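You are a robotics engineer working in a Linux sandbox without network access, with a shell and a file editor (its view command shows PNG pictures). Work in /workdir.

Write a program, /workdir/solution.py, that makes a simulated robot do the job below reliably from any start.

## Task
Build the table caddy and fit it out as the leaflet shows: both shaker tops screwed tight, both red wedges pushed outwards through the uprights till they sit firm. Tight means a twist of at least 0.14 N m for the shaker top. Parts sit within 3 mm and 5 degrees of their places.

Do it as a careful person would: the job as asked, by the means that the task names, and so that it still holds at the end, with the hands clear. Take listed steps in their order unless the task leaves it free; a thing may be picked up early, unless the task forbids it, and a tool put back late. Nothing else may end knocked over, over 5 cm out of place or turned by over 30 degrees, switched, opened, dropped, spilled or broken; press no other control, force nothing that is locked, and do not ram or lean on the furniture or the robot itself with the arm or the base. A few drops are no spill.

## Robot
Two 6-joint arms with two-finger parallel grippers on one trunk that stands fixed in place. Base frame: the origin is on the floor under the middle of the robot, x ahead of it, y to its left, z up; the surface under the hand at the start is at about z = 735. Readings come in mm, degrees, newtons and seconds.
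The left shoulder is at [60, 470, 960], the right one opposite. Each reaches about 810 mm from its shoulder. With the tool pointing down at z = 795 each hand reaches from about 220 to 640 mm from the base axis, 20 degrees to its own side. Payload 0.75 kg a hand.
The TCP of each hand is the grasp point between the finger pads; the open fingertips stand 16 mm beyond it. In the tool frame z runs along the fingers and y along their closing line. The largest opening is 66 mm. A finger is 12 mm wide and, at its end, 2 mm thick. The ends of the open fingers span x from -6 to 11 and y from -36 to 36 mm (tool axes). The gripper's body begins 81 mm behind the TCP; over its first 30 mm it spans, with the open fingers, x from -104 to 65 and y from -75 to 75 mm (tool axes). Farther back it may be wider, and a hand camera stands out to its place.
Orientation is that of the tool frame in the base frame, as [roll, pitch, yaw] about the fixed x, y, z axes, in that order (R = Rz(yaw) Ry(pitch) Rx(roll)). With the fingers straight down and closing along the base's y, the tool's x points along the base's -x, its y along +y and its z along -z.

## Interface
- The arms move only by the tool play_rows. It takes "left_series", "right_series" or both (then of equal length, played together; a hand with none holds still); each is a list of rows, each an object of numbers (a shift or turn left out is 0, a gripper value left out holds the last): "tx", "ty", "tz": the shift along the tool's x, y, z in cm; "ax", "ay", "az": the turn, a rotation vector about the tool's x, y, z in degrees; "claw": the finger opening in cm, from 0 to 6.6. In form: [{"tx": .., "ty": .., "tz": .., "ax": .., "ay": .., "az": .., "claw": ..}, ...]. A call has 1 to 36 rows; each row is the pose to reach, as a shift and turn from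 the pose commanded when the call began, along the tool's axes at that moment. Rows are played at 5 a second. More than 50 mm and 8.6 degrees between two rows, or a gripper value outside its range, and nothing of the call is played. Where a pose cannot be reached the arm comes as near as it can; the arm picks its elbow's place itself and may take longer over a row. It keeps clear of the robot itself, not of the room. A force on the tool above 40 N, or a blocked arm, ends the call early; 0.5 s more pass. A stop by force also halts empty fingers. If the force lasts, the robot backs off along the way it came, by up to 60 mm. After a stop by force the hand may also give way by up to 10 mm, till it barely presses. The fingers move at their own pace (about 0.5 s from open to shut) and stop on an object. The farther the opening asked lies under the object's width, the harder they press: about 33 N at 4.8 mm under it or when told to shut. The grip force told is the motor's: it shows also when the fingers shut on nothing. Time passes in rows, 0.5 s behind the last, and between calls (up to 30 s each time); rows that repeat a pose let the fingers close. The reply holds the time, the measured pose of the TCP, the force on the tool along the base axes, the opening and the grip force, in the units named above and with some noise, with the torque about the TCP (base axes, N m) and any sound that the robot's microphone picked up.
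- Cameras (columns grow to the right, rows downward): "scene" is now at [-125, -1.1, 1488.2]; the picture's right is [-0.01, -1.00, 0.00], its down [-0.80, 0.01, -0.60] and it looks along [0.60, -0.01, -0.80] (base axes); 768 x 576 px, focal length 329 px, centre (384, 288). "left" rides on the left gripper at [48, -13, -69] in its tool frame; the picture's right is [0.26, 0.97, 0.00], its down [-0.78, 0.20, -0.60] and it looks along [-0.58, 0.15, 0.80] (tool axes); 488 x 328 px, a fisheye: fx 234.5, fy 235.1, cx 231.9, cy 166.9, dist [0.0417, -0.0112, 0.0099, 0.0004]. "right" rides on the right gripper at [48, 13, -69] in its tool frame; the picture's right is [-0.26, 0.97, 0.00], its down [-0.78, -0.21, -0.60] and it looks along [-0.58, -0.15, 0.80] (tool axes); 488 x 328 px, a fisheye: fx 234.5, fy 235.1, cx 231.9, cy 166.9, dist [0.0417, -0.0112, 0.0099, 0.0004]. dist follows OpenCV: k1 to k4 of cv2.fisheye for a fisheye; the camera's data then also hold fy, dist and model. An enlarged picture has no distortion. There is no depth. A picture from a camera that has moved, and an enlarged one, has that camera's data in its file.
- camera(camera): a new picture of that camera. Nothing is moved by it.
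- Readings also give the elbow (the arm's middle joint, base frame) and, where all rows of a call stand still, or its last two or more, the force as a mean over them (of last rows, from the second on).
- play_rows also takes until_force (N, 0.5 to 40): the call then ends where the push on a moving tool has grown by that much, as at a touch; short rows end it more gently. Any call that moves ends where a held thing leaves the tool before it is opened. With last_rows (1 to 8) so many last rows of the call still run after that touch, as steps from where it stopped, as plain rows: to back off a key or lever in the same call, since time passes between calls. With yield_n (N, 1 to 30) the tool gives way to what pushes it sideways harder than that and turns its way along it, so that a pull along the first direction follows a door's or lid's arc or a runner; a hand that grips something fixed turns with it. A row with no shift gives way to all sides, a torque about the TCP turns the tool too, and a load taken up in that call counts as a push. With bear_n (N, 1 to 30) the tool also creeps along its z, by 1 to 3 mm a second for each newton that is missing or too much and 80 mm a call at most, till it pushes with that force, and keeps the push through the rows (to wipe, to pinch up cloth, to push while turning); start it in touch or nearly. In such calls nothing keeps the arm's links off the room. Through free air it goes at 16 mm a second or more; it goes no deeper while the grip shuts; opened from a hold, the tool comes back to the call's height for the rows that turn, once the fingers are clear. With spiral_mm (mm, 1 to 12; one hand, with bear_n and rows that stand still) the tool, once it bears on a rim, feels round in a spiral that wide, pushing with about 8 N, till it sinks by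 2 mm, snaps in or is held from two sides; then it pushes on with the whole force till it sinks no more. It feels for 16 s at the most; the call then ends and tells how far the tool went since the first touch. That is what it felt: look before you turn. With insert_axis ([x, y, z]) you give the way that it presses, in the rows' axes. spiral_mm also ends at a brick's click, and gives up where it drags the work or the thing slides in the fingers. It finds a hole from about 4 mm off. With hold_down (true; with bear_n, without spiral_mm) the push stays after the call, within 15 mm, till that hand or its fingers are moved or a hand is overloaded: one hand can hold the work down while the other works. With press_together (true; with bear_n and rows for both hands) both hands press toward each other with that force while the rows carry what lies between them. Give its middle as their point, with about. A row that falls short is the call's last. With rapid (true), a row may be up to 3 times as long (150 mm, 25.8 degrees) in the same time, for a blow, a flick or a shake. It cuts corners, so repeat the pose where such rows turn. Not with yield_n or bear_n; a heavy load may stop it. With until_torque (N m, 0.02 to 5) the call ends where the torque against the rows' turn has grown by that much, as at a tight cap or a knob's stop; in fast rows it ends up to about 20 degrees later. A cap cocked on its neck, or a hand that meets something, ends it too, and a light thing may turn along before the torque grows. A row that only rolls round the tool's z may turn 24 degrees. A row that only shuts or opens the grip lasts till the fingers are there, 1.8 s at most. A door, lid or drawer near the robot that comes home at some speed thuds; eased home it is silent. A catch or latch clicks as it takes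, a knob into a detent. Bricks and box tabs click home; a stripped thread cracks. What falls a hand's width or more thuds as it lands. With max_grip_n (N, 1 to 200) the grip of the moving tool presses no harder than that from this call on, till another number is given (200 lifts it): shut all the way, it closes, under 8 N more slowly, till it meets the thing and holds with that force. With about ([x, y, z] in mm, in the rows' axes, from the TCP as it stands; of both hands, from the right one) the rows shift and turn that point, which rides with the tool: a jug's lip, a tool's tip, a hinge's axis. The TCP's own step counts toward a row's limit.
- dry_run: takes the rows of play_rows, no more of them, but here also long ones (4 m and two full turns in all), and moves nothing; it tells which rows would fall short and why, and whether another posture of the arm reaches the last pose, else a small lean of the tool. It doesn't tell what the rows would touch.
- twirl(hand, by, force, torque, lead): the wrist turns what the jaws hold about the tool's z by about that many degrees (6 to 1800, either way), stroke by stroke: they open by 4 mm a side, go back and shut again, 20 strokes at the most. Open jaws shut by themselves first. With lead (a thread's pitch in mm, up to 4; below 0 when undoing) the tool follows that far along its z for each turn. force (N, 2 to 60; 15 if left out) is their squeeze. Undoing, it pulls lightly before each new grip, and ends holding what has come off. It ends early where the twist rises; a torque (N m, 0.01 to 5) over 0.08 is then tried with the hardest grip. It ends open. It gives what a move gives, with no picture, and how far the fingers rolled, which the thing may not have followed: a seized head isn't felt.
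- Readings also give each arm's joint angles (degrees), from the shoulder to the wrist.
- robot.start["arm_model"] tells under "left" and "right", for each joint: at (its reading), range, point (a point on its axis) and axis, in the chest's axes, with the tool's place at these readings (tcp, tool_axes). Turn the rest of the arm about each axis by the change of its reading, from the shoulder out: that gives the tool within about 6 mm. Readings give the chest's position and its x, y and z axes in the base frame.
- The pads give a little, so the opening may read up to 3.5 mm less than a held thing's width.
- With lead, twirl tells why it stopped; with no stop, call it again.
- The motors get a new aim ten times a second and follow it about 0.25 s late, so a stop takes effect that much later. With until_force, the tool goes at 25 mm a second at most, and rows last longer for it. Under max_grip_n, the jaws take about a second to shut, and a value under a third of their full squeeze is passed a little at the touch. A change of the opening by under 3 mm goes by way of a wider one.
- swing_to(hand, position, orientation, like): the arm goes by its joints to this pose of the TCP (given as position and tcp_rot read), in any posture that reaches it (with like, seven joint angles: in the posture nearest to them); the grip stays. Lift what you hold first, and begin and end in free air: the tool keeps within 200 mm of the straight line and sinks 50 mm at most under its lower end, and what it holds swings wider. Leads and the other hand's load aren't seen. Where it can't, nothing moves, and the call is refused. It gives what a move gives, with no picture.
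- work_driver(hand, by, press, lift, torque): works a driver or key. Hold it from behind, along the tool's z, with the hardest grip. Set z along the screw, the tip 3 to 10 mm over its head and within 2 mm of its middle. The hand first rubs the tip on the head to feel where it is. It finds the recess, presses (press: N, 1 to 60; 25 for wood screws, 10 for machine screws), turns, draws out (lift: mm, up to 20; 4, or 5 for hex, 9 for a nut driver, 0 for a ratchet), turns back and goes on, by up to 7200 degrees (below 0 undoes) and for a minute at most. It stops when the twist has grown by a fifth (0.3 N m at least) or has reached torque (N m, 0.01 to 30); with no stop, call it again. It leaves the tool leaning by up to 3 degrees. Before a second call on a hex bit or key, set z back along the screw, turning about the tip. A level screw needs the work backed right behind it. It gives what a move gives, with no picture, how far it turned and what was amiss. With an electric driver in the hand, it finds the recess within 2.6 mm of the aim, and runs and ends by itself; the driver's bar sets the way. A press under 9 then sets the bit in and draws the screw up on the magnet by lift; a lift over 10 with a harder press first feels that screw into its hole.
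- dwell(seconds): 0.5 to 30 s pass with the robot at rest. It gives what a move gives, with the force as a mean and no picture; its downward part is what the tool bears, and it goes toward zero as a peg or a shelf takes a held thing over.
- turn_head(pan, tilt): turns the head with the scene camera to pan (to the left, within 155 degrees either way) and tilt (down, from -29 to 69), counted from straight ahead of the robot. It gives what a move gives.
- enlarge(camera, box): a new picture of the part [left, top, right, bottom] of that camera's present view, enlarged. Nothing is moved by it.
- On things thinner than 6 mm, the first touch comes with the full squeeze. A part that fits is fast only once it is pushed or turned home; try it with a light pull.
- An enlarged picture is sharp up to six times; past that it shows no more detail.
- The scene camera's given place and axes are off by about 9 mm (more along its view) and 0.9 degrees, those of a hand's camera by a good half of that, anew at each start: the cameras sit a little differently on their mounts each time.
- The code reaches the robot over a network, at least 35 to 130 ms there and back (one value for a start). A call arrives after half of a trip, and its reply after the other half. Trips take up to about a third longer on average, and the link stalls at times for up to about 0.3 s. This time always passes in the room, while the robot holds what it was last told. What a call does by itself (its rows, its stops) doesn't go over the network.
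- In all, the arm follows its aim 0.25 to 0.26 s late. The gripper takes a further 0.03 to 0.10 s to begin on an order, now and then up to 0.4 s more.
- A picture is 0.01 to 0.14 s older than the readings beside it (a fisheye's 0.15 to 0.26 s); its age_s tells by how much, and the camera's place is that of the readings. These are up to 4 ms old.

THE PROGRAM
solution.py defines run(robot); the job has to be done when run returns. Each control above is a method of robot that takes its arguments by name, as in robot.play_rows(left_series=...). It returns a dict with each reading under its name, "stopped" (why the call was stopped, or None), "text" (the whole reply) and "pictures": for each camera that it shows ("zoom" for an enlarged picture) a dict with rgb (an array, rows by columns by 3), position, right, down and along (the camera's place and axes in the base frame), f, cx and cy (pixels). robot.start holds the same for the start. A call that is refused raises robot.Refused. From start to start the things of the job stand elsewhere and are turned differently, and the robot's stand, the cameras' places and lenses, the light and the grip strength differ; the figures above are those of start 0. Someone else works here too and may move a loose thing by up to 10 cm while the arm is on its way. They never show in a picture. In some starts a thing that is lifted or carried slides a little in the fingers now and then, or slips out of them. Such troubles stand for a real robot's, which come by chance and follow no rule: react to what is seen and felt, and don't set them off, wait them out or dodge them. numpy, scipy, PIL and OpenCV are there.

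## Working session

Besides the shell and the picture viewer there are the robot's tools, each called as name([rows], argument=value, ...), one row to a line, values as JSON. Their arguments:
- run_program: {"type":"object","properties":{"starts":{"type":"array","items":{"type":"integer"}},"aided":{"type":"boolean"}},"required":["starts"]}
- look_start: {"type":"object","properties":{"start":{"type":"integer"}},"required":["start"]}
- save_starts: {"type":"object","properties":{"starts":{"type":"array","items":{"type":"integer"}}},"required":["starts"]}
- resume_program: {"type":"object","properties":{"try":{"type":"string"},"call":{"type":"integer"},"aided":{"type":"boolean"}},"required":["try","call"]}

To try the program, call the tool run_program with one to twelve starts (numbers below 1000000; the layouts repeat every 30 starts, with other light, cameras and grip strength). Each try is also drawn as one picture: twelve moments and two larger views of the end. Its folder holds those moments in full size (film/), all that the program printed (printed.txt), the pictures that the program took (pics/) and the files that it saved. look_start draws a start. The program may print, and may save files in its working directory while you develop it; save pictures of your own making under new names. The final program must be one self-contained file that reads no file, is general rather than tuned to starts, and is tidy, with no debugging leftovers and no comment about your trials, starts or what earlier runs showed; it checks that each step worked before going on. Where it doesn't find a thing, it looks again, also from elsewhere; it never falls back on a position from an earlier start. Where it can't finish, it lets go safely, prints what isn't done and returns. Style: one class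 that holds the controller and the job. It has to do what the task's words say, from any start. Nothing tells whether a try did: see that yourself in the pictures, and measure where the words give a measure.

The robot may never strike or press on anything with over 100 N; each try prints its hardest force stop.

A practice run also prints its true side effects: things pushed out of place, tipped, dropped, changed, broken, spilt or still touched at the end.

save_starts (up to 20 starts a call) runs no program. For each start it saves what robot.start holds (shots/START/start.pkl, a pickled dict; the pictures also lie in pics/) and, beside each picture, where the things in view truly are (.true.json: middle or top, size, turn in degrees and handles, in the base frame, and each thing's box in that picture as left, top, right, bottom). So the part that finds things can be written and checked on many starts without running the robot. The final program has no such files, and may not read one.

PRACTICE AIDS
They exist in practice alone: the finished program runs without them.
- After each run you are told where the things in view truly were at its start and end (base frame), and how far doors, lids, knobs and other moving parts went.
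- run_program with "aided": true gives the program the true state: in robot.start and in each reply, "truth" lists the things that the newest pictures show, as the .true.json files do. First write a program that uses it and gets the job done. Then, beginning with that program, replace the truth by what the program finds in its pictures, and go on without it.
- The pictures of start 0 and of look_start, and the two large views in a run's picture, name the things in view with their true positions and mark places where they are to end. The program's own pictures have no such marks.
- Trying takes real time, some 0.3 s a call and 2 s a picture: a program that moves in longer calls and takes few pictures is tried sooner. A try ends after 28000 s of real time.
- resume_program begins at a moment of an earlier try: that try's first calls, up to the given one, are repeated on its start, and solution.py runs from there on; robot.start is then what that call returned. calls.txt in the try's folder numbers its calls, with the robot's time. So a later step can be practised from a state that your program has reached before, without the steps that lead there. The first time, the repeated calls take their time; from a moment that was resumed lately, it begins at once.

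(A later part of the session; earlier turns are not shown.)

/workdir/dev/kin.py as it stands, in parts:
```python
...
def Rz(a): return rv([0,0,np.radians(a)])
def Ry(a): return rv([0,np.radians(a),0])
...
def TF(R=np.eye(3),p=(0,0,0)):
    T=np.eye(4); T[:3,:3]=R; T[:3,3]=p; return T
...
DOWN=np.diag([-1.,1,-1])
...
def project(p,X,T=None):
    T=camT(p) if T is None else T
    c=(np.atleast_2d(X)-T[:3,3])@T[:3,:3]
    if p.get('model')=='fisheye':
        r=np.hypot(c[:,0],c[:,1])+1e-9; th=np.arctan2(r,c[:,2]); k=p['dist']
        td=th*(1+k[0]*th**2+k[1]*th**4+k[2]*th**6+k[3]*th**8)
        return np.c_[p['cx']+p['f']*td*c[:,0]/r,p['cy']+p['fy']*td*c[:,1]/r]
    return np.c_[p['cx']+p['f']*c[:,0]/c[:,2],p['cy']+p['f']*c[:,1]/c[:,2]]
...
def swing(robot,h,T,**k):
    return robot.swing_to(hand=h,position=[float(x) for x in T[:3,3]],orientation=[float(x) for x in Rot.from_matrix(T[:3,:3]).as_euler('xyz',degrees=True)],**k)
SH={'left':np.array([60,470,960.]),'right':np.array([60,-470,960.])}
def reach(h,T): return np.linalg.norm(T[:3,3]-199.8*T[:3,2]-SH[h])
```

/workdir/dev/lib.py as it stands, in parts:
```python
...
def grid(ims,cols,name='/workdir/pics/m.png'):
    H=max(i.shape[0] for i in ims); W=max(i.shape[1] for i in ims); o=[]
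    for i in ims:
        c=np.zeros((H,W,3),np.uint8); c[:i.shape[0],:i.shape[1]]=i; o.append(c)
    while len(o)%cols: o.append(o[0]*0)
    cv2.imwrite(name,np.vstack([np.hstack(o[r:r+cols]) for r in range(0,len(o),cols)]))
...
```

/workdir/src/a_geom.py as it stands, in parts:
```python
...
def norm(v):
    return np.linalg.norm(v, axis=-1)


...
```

View /workdir/pics/m.png

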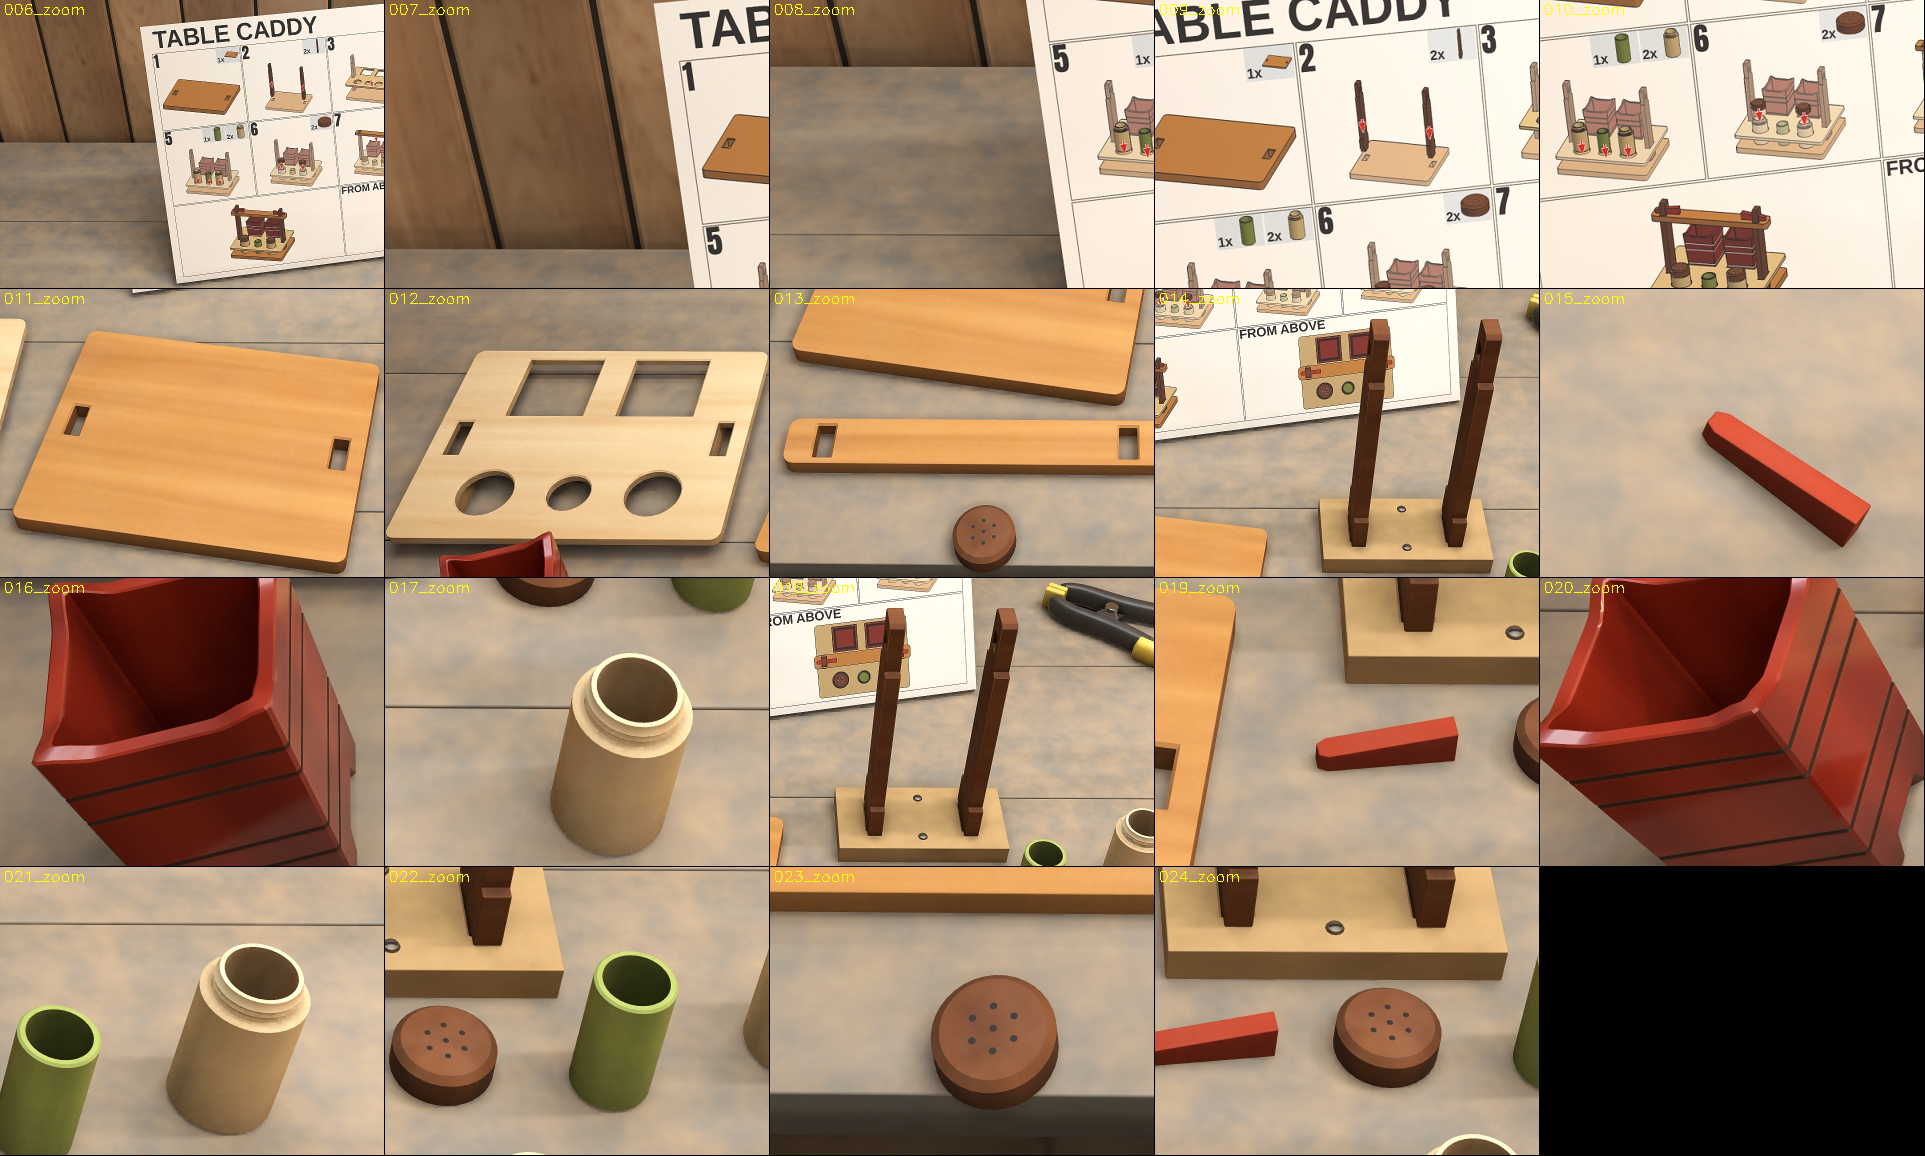

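```bash
cd /workdir; python3 - <<'E'
import re,numpy as np,collections
D=collections.defaultdict(list); st=None; rows=collections.defaultdict(dict)
for l in open('tab.txt'):
    if l.startswith('=='): st=int(l.split()[1]); continue
    m=re.match(r'\s+(.+?)\s+\[(.*?)\] \[(.*?)\] (\S+)',l); c=eval(m[2]); D[m[1]].append((*c[:2],float(m[4]),st)); rows[st].setdefault(m[1],[]).append((int(c[0]),int(c[1]),int(float(m[4]))))
for k,v in D.items():
    v=np.array(v); dR=np.hypot(v[:,0]-60,v[:,1]+470); dL=np.hypot(v[:,0]-60,v[:,1]-470); d=np.minimum(dR,dL)
    print(k,len(v),v[:,:2].min(0),v[:,:2].max(0),'nearer left',(dL<dR).sum(),'dist',np.percentile(d,[0,10,50,80,90,100]).round())
for s,r in rows.items(): print(s,'P',r['pierced plate'][0][:2],'B',r['caddy base'][0],'bar',r.get('handle bar',[0])[0],'H',[h[:2] for h in r['lacquered holder']],'mid',[(k[:9],p[:2]) for k in r for p in r[k] if k[0] in 'rst' and p[1]>-200])
E
```

```text
caddy base 30 [ 457. -116.] [587. 106.] nearer left 10 dist [559. 591. 637. 652. 659. 684.]
dark upright 60 [ 520. -390.] [ 620. -110.] nearer left 0 dist [494. 526. 566. 583. 598. 624.]
handle bar 30 [ 229. -131.] [512. 113.] nearer left 13 dist [449. 463. 514. 545. 554. 576.]
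lacquered holder 60 [290. 115.] [450. 535.] nearer left 60 dist [241. 281. 339. 380. 404. 487.]
pierced plate 30 [465. 200.] [565. 400.] nearer left 30 dist [439. 471. 486. 530. 551. 551.]
red wedge 60 [ 276. -552.] [706. -94.] nearer left 0 dist [227. 285. 442. 512. 581. 695.]
shaker top 60 [ 259. -558.] [740.  89.] nearer left 1 dist [199. 303. 389. 512. 638. 707.]
spice shaker 60 [ 276. -562.] [762.  26.] nearer left 1 dist [288. 330. 469. 612. 653. 725.]
toothpick pot 30 [ 284. -555.] [ 756. -187.] nearer left 0 dist [255. 354. 462. 542. 606. 715.]
leaflet 1 [767.  51.] [767.  51.] nearer left 1 dist [822. 822. 822. 822. 822. 822.]
0 P (565, 250) B (587, -60, -90) bar (423, -51, -91) H [(399, 405), (406, 280)] mid []
1 P (515, 400) B (491, 106, -99) bar (335, 100, -90) H [(311, 373), (335, 535)] mid [('red wedge', (496, -94)), ('shaker to', (266, 89)), ('shaker to', (499, -167)), ('spice sha', (385, -177))]
2 P (465, 300) B (457, -4, -11) bar (229, -36, 93) H [(290, 257), (300, 454)] mid []
3 P (515, 200) B (526, -109, 13) bar (337, -96, -89) H [(323, 126), (325, 271)] mid []
4 P (515, 250) B (533, -81, 84) bar (349, -80, -83) H [(324, 115), (343, 282)] mid []
5 P (565, 250) B (549, -63, 179) bar (355, -131, -82) H [(367, 217), (391, 397)] mid []
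6 P (515, 300) B (514, -40, 170) bar (300, -34, -97) H [(314, 349), (320, 228)] mid []
7 P (515, 350) B (481, 50, -18) bar (272, 33, 88) H [(335, 495), (338, 280)] mid [('red wedge', (667, -132))]
8 P (515, 300) B (539, 19, 3) bar (319, -5, 95) H [(334, 359), (340, 204)] mid [('shaker to', (476, -137))]
9 P (515, 250) B (522, -65, 87) bar (323, -82, -77) H [(343, 397), (348, 237)] mid []
10 P (515, 300) B (508, 21, -87) bar (318, -85, -91) H [(327, 378), (342, 245)] mid [('red wedge', (410, -171)), ('spice sha', (641, -169))]
11 P (565, 300) B (572, -17, -101) bar (373, -8, -87) H [(388, 388), (395, 202)] mid [('spice sha', (407, -197))]
12 P (515, 300) B (534, -25, 8) bar (318, 12, -101) H [(343, 401), (344, 240)] mid []
13 P (515, 250) B (545, -50, -90) bar (369, -9, -94) H [(334, 392), (349, 191)] mid []
14 P (515, 300) B (523, 4, -18) bar (335, 0, -90) H [(339, 261), (342, 428)] mid [('red wedge', (379, -194)), ('red wedge', (466, -166)), ('spice sha', (276, 26))]
15 P (515, 300) B (525, -14, -88) bar (342, 74, 95) H [(311, 439), (351, 302)] mid []
16 P (515, 300) B (519, -28, -92) bar (358, 6, -82) H [(325, 367), (359, 263)] mid [('shaker to', (309, -199))]
17 P (565, 250) B (542, -45, -84) bar (366, -15, -89) H [(382, 277), (450, 461)] mid []
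18 P (515, 350) B (490, 44, -87) bar (324, 80, -85) H [(346, 299), (352, 457)] mid [('red wedge', (296, -165)), ('red wedge', (644, -96)), ('spice sha', (286, -105)), ('spice sha', (635, -160))]
19 P (515, 350) B (477, 51, -89) bar (335, 50, -90) H [(322, 382), (323, 277)] mid [('shaker to', (277, -60)), ('spice sha', (439, -171))]
20 P (565, 250) B (543, -54, -91) bar (343, -43, -88) H [(379, 159), (422, 432)] mid []
21 P (565, 250) B (565, -30, -86) bar (395, -77, -93) H [(391, 364), (393, 115)] mid []
22 P (515, 300) B (504, 7, -88) bar (337, -17, 100) H [(317, 262), (441, 507)] mid [('shaker to', (647, -94))]
23 P (515, 250) B (521, -29, -90) bar (305, 2, -86) H [(332, 209), (335, 359)] mid []
24 P (515, 200) B (493, -116, -92) bar (330, -105, -85) H [(339, 124), (348, 366)] mid []
25 P (515, 300) B (526, 11, -99) bar (336, 7, -90) H [(322, 220), (344, 339)] mid [('shaker to', (265, -112)), ('spice sha', (670, -184))]
26 P (515, 300) B (520, -26, -179) bar (337, 22, 88) H [(305, 232), (351, 431)] mid [('shaker to', (416, -188))]
27 P (515, 350) B (523, 25, -66) bar (335, 50, -90) H [(337, 436), (342, 258)] mid [('red wedge', (509, -190)), ('shaker to', (272, -88)), ('shaker to', (287, -194))]
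28 P (515, 300) B (522, -35, 166) bar (313, 14, 97) H [(324, 230), (343, 367)] mid [('toothpick', (284, -187))]
29 P (515, 300) B (529, -55, 179) bar (512, 113, -173) H [(334, 323), (349, 224)] mid []
```

```bash
cd /workdir; cat > dev/e5.py <<'E'
def run(robot):
    out=[('start',robot.start)]
    rng=np.random.default_rng(int(abs(robot.start['left_position'][1]*10)))
    def keep(r,tag):
        out.append((tag,r)); return r
    keep(swing(robot,'left',TF(DOWN,[300,680,1100])),'m')
    keep(swing(robot,'right',TF(DOWN,[300,-720,1100])),'m')
    robot.turn_head(pan=0,tilt=48)
    r=keep(robot.camera(camera='scene'),'scene'); p=r['pictures']['scene']; T=r['truth']
    def zoom(X,w,tag):
        u,v=project(p,X)[0]; h=w*.75
        keep(robot.enlarge(camera='scene',box=[u-w/2,v-h/2,u+w/2,v+h/2]),tag)
    for y in (370,0,-400): zoom([450,y,770],768*p['f']/1100,'wide')
    for t in T: zoom(t['centre'],128,'z '+t['name'])
    for h,sg,names in (('left',1,['lacquered holder']*4),('right',-1,['dark upright']*3+['red wedge']*2+['spice shaker']*2+['shaker top','toothpick pot'])):
      for name in names:
        for k in range(3000):
            c=[t for t in T if t['name']==name]; t=c[k%len(c)]
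            aim=np.array(t['centre'])+[0,0,60*(name=='dark upright')]
            R=Rz(rng.uniform(-180,180))@Ry(-rng.uniform(10,45)); R=R@DOWN@Rz(rng.uniform(-180,180))
            a=R@[-.58,.15*sg,.8]; d=rng.uniform(200,300)
            X=aim-d*a-R@[48,-13*sg,-69]+R@[-40,0,0]
            G=TF(R,X)
            if not 300<reach(h,G)<590 or X[0]<260 or X[0]>650 or a[2]<-0.62 or X[2]<830 or (X-200*R[:,2])[0]<200: continue
            pts=np.array([X-R[:,2]*z for z in (0,100,200)]); rad=np.array([50,130,90])
            W=pts[2]; pts=np.vstack([pts,W*.7+.3*SH[h]]); rad=np.r_[rad,70]
            if any((np.linalg.norm(pts-np.c_[[u['centre'][0]]*4,[u['centre'][1]]*4,np.minimum(pts[:,2],u['foot_top_z'][1])],axis=1)<rad+35).any() for u in T): continue
            try: r=swing(robot,h,TF(R,[X[0],X[1],1060]) if reach(h,TF(R,[X[0],X[1],1060]))<595 else 1/0)
            except (robot.Refused,ZeroDivisionError): continue
            keep(swing(robot,h,G),'m'); keep(robot.dwell(seconds=0.5),'m')
            q=keep(robot.camera(camera=h),'fish')['pictures'][h]; u,v=project(q,aim)[0]; w=170 if max(t['size'])>100 else 110
            try: keep(robot.enlarge(camera=h,box=[u-w/2,v-w/2,u+w/2,v+w/2]),'h '+name)['thing']=t
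            except robot.Refused as e: print(e)
            swing(robot,h,TF(R,[X[0],X[1],1060])); break
      keep(swing(robot,h,TF(DOWN,[300,sg*680,1100])),'m')
    pickle.dump(out,open('out.pkl','wb'))
    print('\n'*3+' '*2500)
E
cat dev/kin.py dev/e5.py > solution.py
```

```text
(no output)
```

run_program(starts=[0,2,7,14,18,27], aided=true)

```text
start 0: the program ran to its end; ended at 104 s after 102 calls; force stops 0; side effects: none; picture: runs/011_start0/film.png
truly, at the start (base frame, mm): caddy base middle [587.0, -60.0, 743.0], turned -90.0 degrees; pierced plate middle [565.0, 250.0, 755.0], turned -90.0 degrees; handle bar middle [423.0, -51.0, 742.0], turned -91.0 degrees; dark upright middle [620.0, -260.0, 852.0], turned -90.0 degrees; red wedge middle [525.0, -382.0, 743.0], turned 33.0 degrees; lacquered holder middle [406.0, 280.0, 794.0], turned 86.0 degrees; spice shaker middle [628.0, -562.0, 772.0], turned -108.0 degrees; dark upright middle [620.0, -340.0, 852.0], turned -90.0 degrees; red wedge middle [406.0, -504.0, 743.0], turned -125.0 degrees; lacquered holder middle [399.0, 405.0, 794.0], turned 159.0 degrees; spice shaker middle [445.0, -294.0, 772.0], turned 180.0 degrees; toothpick pot middle [428.0, -437.0, 766.0], turned 24.0 degrees; shaker top middle [526.0, -270.0, 743.0], turned 98.0 degrees; shaker top middle [369.0, -270.0, 743.0], turned -23.0 degrees
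truly, at the end (base frame, mm): caddy base middle [587.0, -60.0, 743.0], turned -90.0 degrees; pierced plate middle [565.0, 250.0, 755.0], turned -90.0 degrees; handle bar middle [423.0, -51.0, 742.0], turned -91.0 degrees; dark upright middle [620.0, -260.0, 852.0], turned -90.0 degrees; red wedge middle [525.0, -382.0, 743.0], turned 33.0 degrees; lacquered holder middle [406.0, 280.0, 794.0], turned 86.0 degrees; spice shaker middle [628.0, -562.0, 772.0], turned -108.0 degrees; dark upright middle [620.0, -340.0, 852.0], turned -90.0 degrees; red wedge middle [406.0, -504.0, 743.0], turned -125.0 degrees; lacquered holder middle [399.0, 405.0, 794.0], turned 159.0 degrees; spice shaker middle [445.0, -294.0, 772.0], turned 180.0 degrees; toothpick pot middle [428.0, -437.0, 766.0], turned 24.0 degrees; shaker top middle [526.0, -270.0, 743.0], turned 98.0 degrees; shaker top middle [369.0, -270.0, 743.0], turned -23.0 degrees

start 2: the program ran to its end; ended at 101 s after 105 calls; force stops 0; side effects: none; picture: runs/011_start2/film.png
truly, at the start (base frame, mm): caddy base middle [457.0, -4.0, 743.0], turned -11.0 degrees; pierced plate middle [465.0, 300.0, 755.0], turned -90.0 degrees; handle bar middle [229.0, -36.0, 742.0], turned 93.0 degrees; dark upright middle [520.0, -210.0, 852.0], turned -90.0 degrees; red wedge middle [348.0, -434.0, 743.0], turned -71.0 degrees; lacquered holder middle [290.0, 257.0, 794.0], turned -178.0 degrees; spice shaker middle [616.0, -321.0, 772.0], turned 138.0 degrees; dark upright middle [520.0, -290.0, 852.0], turned -90.0 degrees; red wedge middle [539.0, -380.0, 743.0], turned 153.0 degrees; lacquered holder middle [300.0, 454.0, 794.0], turned 170.0 degrees; spice shaker middle [346.0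, -327.0, 772.0], turned -36.0 degrees; toothpick pot middle [329.0, -236.0, 766.0], turned 45.0 degrees; shaker top middle [259.0, -461.0, 743.0], turned 41.0 degrees; shaker top middle [498.0, -441.0, 743.0], turned 27.0 degrees
truly, at the end (base frame, mm): caddy base middle [457.0, -4.0, 743.0], turned -11.0 degrees; pierced plate middle [465.0, 300.0, 755.0], turned -90.0 degrees; handle bar middle [229.0, -36.0, 742.0], turned 93.0 degrees; dark upright middle [520.0, -210.0, 852.0], turned -90.0 degrees; red wedge middle [348.0, -434.0, 743.0], turned -71.0 degrees; lacquered holder middle [290.0, 257.0, 794.0], turned -178.0 degrees; spice shaker middle [616.0, -321.0, 772.0], turned 138.0 degrees; dark upright middle [520.0, -290.0, 852.0], turned -90.0 degrees; red wedge middle [539.0, -380.0, 743.0], turned 153.0 degrees; lacquered holder middle [300.0, 454.0, 794.0], turned 170.0 degrees; spice shaker middle [346.0, -327.0, 772.0], turned -36.0 degrees; toothpick pot middle [329.0, -236.0, 766.0], turned 45.0 degrees; shaker top middle [259.0, -461.0, 743.0], turned 41.0 degrees; shaker top middle [498.0, -441.0, 743.0], turned 27.0 degrees

start 7: the program ran to its end; ended at 100 s after 101 calls; force stops 0; side effects: none; picture: runs/011_start7/film.png
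truly, at the start (base frame, mm): caddy base middle [481.0, 50.0, 743.0], turned -18.0 degrees; pierced plate middle [515.0, 350.0, 755.0], turned -90.0 degrees; handle bar middle [272.0, 33.0, 742.0], turned 88.0 degrees; dark upright middle [570.0, -160.0, 852.0], turned -90.0 degrees; red wedge middle [276.0, -250.0, 743.0], turned -110.0 degrees; lacquered holder middle [338.0, 280.0, 794.0], turned -117.0 degrees; spice shaker middle [553.0, -357.0, 772.0], turned -28.0 degrees; dark upright middle [570.0, -240.0, 852.0], turned -90.0 degrees; red wedge middle [667.0, -132.0, 743.0], turned -141.0 degrees; lacquered holder middle [335.0, 495.0, 794.0], turned 110.0 degrees; spice shaker middle [421.0, -235.0, 772.0], turned 14.0 degrees; toothpick pot middle [427.0, -298.0, 766.0], turned 33.0 degrees; shaker top middle [661.0, -395.0, 743.0], turned -10.0 degrees; shaker top middle [416.0, -390.0, 743.0], turned -16.0 degrees
truly, at the end (base frame, mm): caddy base middle [481.0, 50.0, 743.0], turned -18.0 degrees; pierced plate middle [515.0, 350.0, 755.0], turned -90.0 degrees; handle bar middle [272.0, 33.0, 742.0], turned 88.0 degrees; dark upright middle [570.0, -160.0, 852.0], turned -90.0 degrees; red wedge middle [276.0, -250.0, 743.0], turned -110.0 degrees; lacquered holder middle [338.0, 280.0, 794.0], turned -117.0 degrees; spice shaker middle [553.0, -357.0, 772.0], turned -28.0 degrees; dark upright middle [570.0, -240.0, 852.0], turned -90.0 degrees; red wedge middle [667.0, -132.0, 743.0], turned -141.0 degrees; lacquered holder middle [335.0, 495.0, 794.0], turned 110.0 degrees; spice shaker middle [421.0, -235.0, 772.0], turned 14.0 degrees; toothpick pot middle [427.0, -298.0, 766.0], turned 33.0 degrees; shaker top middle [661.0, -395.0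, 743.0], turned -10.0 degrees; shaker top middle [416.0, -390.0, 743.0], turned -16.0 degrees

start 14: the program ran to its end; ended at 97 s after 103 calls; force stops 0; side effects: none; picture: runs/011_start14/film.png
truly, at the start (base frame, mm): caddy base middle [523.0, 4.0, 743.0], turned -18.0 degrees; pierced plate middle [515.0, 300.0, 755.0], turned -90.0 degrees; handle bar middle [335.0, 0.0, 742.0], turned -90.0 degrees; dark upright middle [570.0, -210.0, 852.0], turned -90.0 degrees; red wedge middle [379.0, -194.0, 743.0], turned -169.0 degrees; lacquered holder middle [339.0, 261.0, 794.0], turned -125.0 degrees; spice shaker middle [276.0, 26.0, 772.0], turned 159.0 degrees; dark upright middle [570.0, -290.0, 852.0], turned -90.0 degrees; red wedge middle [466.0, -166.0, 743.0], turned -27.0 degrees; lacquered holder middle [342.0, 428.0, 794.0], turned -129.0 degrees; spice shaker middle [664.0, -488.0, 772.0], turned 89.0 degrees; toothpick pot middle [385.0, -314.0, 766.0], turned 74.0 degrees; shaker top middle [430.0, -470.0, 743.0], turned -43.0 degrees; shaker top middle [566.0, -436.0, 743.0], turned 78.0 degrees
truly, at the end (base frame, mm): caddy base middle [523.0, 4.0, 743.0], turned -18.0 degrees; pierced plate middle [515.0, 300.0, 755.0], turned -90.0 degrees; handle bar middle [335.0, 0.0, 742.0], turned -90.0 degrees; dark upright middle [570.0, -210.0, 852.0], turned -90.0 degrees; red wedge middle [379.0, -194.0, 743.0], turned -169.0 degrees; lacquered holder middle [339.0, 261.0, 794.0], turned -125.0 degrees; spice shaker middle [276.0, 26.0, 772.0], turned 159.0 degrees; dark upright middle [570.0, -290.0, 852.0], turned -90.0 degrees; red wedge middle [466.0, -166.0, 743.0], turned -27.0 degrees; lacquered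 holder middle [342.0, 428.0, 794.0], turned -129.0 degrees; spice shaker middle [664.0, -488.0, 772.0], turned 89.0 degrees; toothpick pot middle [385.0, -314.0, 766.0], turned 74.0 degrees; shaker top middle [430.0, -470.0, 743.0], turned -43.0 degrees; shaker top middle [566.0, -436.0, 743.0], turned 78.0 degrees

start 18: the program ran to its end; ended at 81 s after 101 calls; force stops 0; side effects: none; picture: runs/011_start18/film.png
truly, at the start (base frame, mm): caddy base middle [490.0, 44.0, 743.0], turned -87.0 degrees; pierced plate middle [515.0, 350.0, 755.0], turned -90.0 degrees; handle bar middle [324.0, 80.0, 742.0], turned -85.0 degrees; dark upright middle [570.0, -160.0, 852.0], turned -90.0 degrees; red wedge middle [296.0, -165.0, 743.0], turned 13.0 degrees; lacquered holder middle [346.0, 299.0, 794.0], turned -85.0 degrees; spice shaker middle [286.0, -105.0, 772.0], turned 20.0 degrees; dark upright middle [570.0, -240.0, 852.0], turned -90.0 degrees; red wedge middle [644.0, -96.0, 743.0], turned -148.0 degrees; lacquered holder middle [352.0, 457.0, 794.0], turned 15.0 degrees; spice shaker middle [635.0, -160.0, 772.0], turned -72.0 degrees; toothpick pot middle [492.0, -298.0, 766.0], turned -120.0 degrees; shaker top middle [380.0, -380.0, 743.0], turned 116.0 degrees; shaker top middle [522.0, -396.0, 743.0], turned 131.0 degrees
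truly, at the end (base frame, mm): caddy base middle [490.0, 44.0, 743.0], turned -87.0 degrees; pierced plate middle [515.0, 350.0, 755.0], turned -90.0 degrees; handle bar middle [324.0, 80.0, 742.0], turned -85.0 degrees; dark upright middle [570.0, -160.0, 852.0], turned -90.0 degrees; red wedge middle [296.0, -165.0, 743.0], turned 13.0 degrees; lacquered holder middle [346.0, 299.0, 794.0], turned -85.0 degrees; spice shaker middle [286.0, -105.0, 772.0], turned 20.0 degrees; dark upright middle [570.0, -240.0, 852.0], turned -90.0 degrees; red wedge middle [644.0, -96.0, 743.0], turned -148.0 degrees; lacquered holder middle [352.0, 457.0, 794.0], turned 15.0 degrees; spice shaker middle [635.0, -160.0, 772.0], turned -72.0 degrees; toothpick pot middle [492.0, -298.0, 766.0], turned -120.0 degrees; shaker top middle [380.0, -380.0, 743.0], turned 116.0 degrees; shaker top middle [522.0, -396.0, 743.0], turned 131.0 degrees

start 27: the program ran to its end; ended at 106 s after 101 calls; force stops 0; side effects: none; picture: runs/011_start27/film.png
truly, at the start (base frame, mm): caddy base middle [523.0, 25.0, 743.0], turned -66.0 degrees; pierced plate middle [515.0, 350.0, 755.0], turned -90.0 degrees; handle bar middle [335.0, 50.0, 742.0], turned -90.0 degrees; dark upright middle [570.0, -160.0, 852.0], turned -90.0 degrees; red wedge middle [683.0, -385.0, 743.0], turned -24.0 degrees; lacquered holder middle [342.0, 258.0, 794.0], turned -144.0 degrees; spice shaker middle [536.0, -431.0, 772.0], turned 113.0 degrees; dark upright middle [570.0, -240.0, 852.0], turned -90.0 degrees; red wedge middle [509.0, -190.0, 743.0], turned 127.0 degrees; lacquered holder middle [337.0, 436.0, 794.0], turned 179.0 degrees; spice shaker middle [346.0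, -384.0, 772.0], turned 60.0 degrees; toothpick pot middle [551.0, -344.0, 766.0], turned 100.0 degrees; shaker top middle [287.0, -194.0, 743.0], turned -114.0 degrees; shaker top middle [272.0, -88.0, 743.0], turned 90.0 degrees
truly, at the end (base frame, mm): caddy base middle [523.0, 25.0, 743.0], turned -66.0 degrees; pierced plate middle [515.0, 350.0, 755.0], turned -90.0 degrees; handle bar middle [335.0, 50.0, 742.0], turned -90.0 degrees; dark upright middle [570.0, -160.0, 852.0], turned -90.0 degrees; red wedge middle [683.0, -385.0, 743.0], turned -24.0 degrees; lacquered holder middle [342.0, 258.0, 794.0], turned -144.0 degrees; spice shaker middle [536.0, -431.0, 772.0], turned 113.0 degrees; dark upright middle [570.0, -240.0, 852.0], turned -90.0 degrees; red wedge middle [509.0, -190.0, 743.0], turned 127.0 degrees; lacquered holder middle [337.0, 436.0, 794.0], turned 179.0 degrees; spice shaker middle [346.0, -384.0, 772.0], turned 60.0 degrees; toothpick pot middle [551.0, -344.0, 766.0], turned 100.0 degrees; shaker top middle [287.0, -194.0, 743.0], turned -114.0 degrees; shaker top middle [272.0, -88.0, 743.0], turned 90.0 degrees
```

```bash
cd /workdir/dev; df -h /workdir | tail -1; du -sh ../runs; export OMP_NUM_THREADS=1; python3 - <<'E'
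from lib import *
ims={}
for st in (0,2,7,14,18,27):
    for t,r in pickle.load(open(f'/workdir/runs/011_start{st}/out.pkl','rb')):
        if t.startswith('h '): ims.setdefault(t,[]).append(r['pictures']['zoom']['rgb'][:,:,::-1])
print({k:len(v) for k,v in ims.items()})
grid(ims['h lacquered holder'][:6]+ims['h spice shaker'][:2]+ims['h red wedge'][:2]+ims['h shaker top'][:1]+ims['h dark upright'][:1],4)
E
```

```text
/dev/vda        252G  2.3G   79G   3% /
854M	../runs
{'h lacquered holder': 24, 'h dark upright': 18, 'h red wedge': 12, 'h spice shaker': 12, 'h shaker top': 6, 'h toothpick pot': 6}
```

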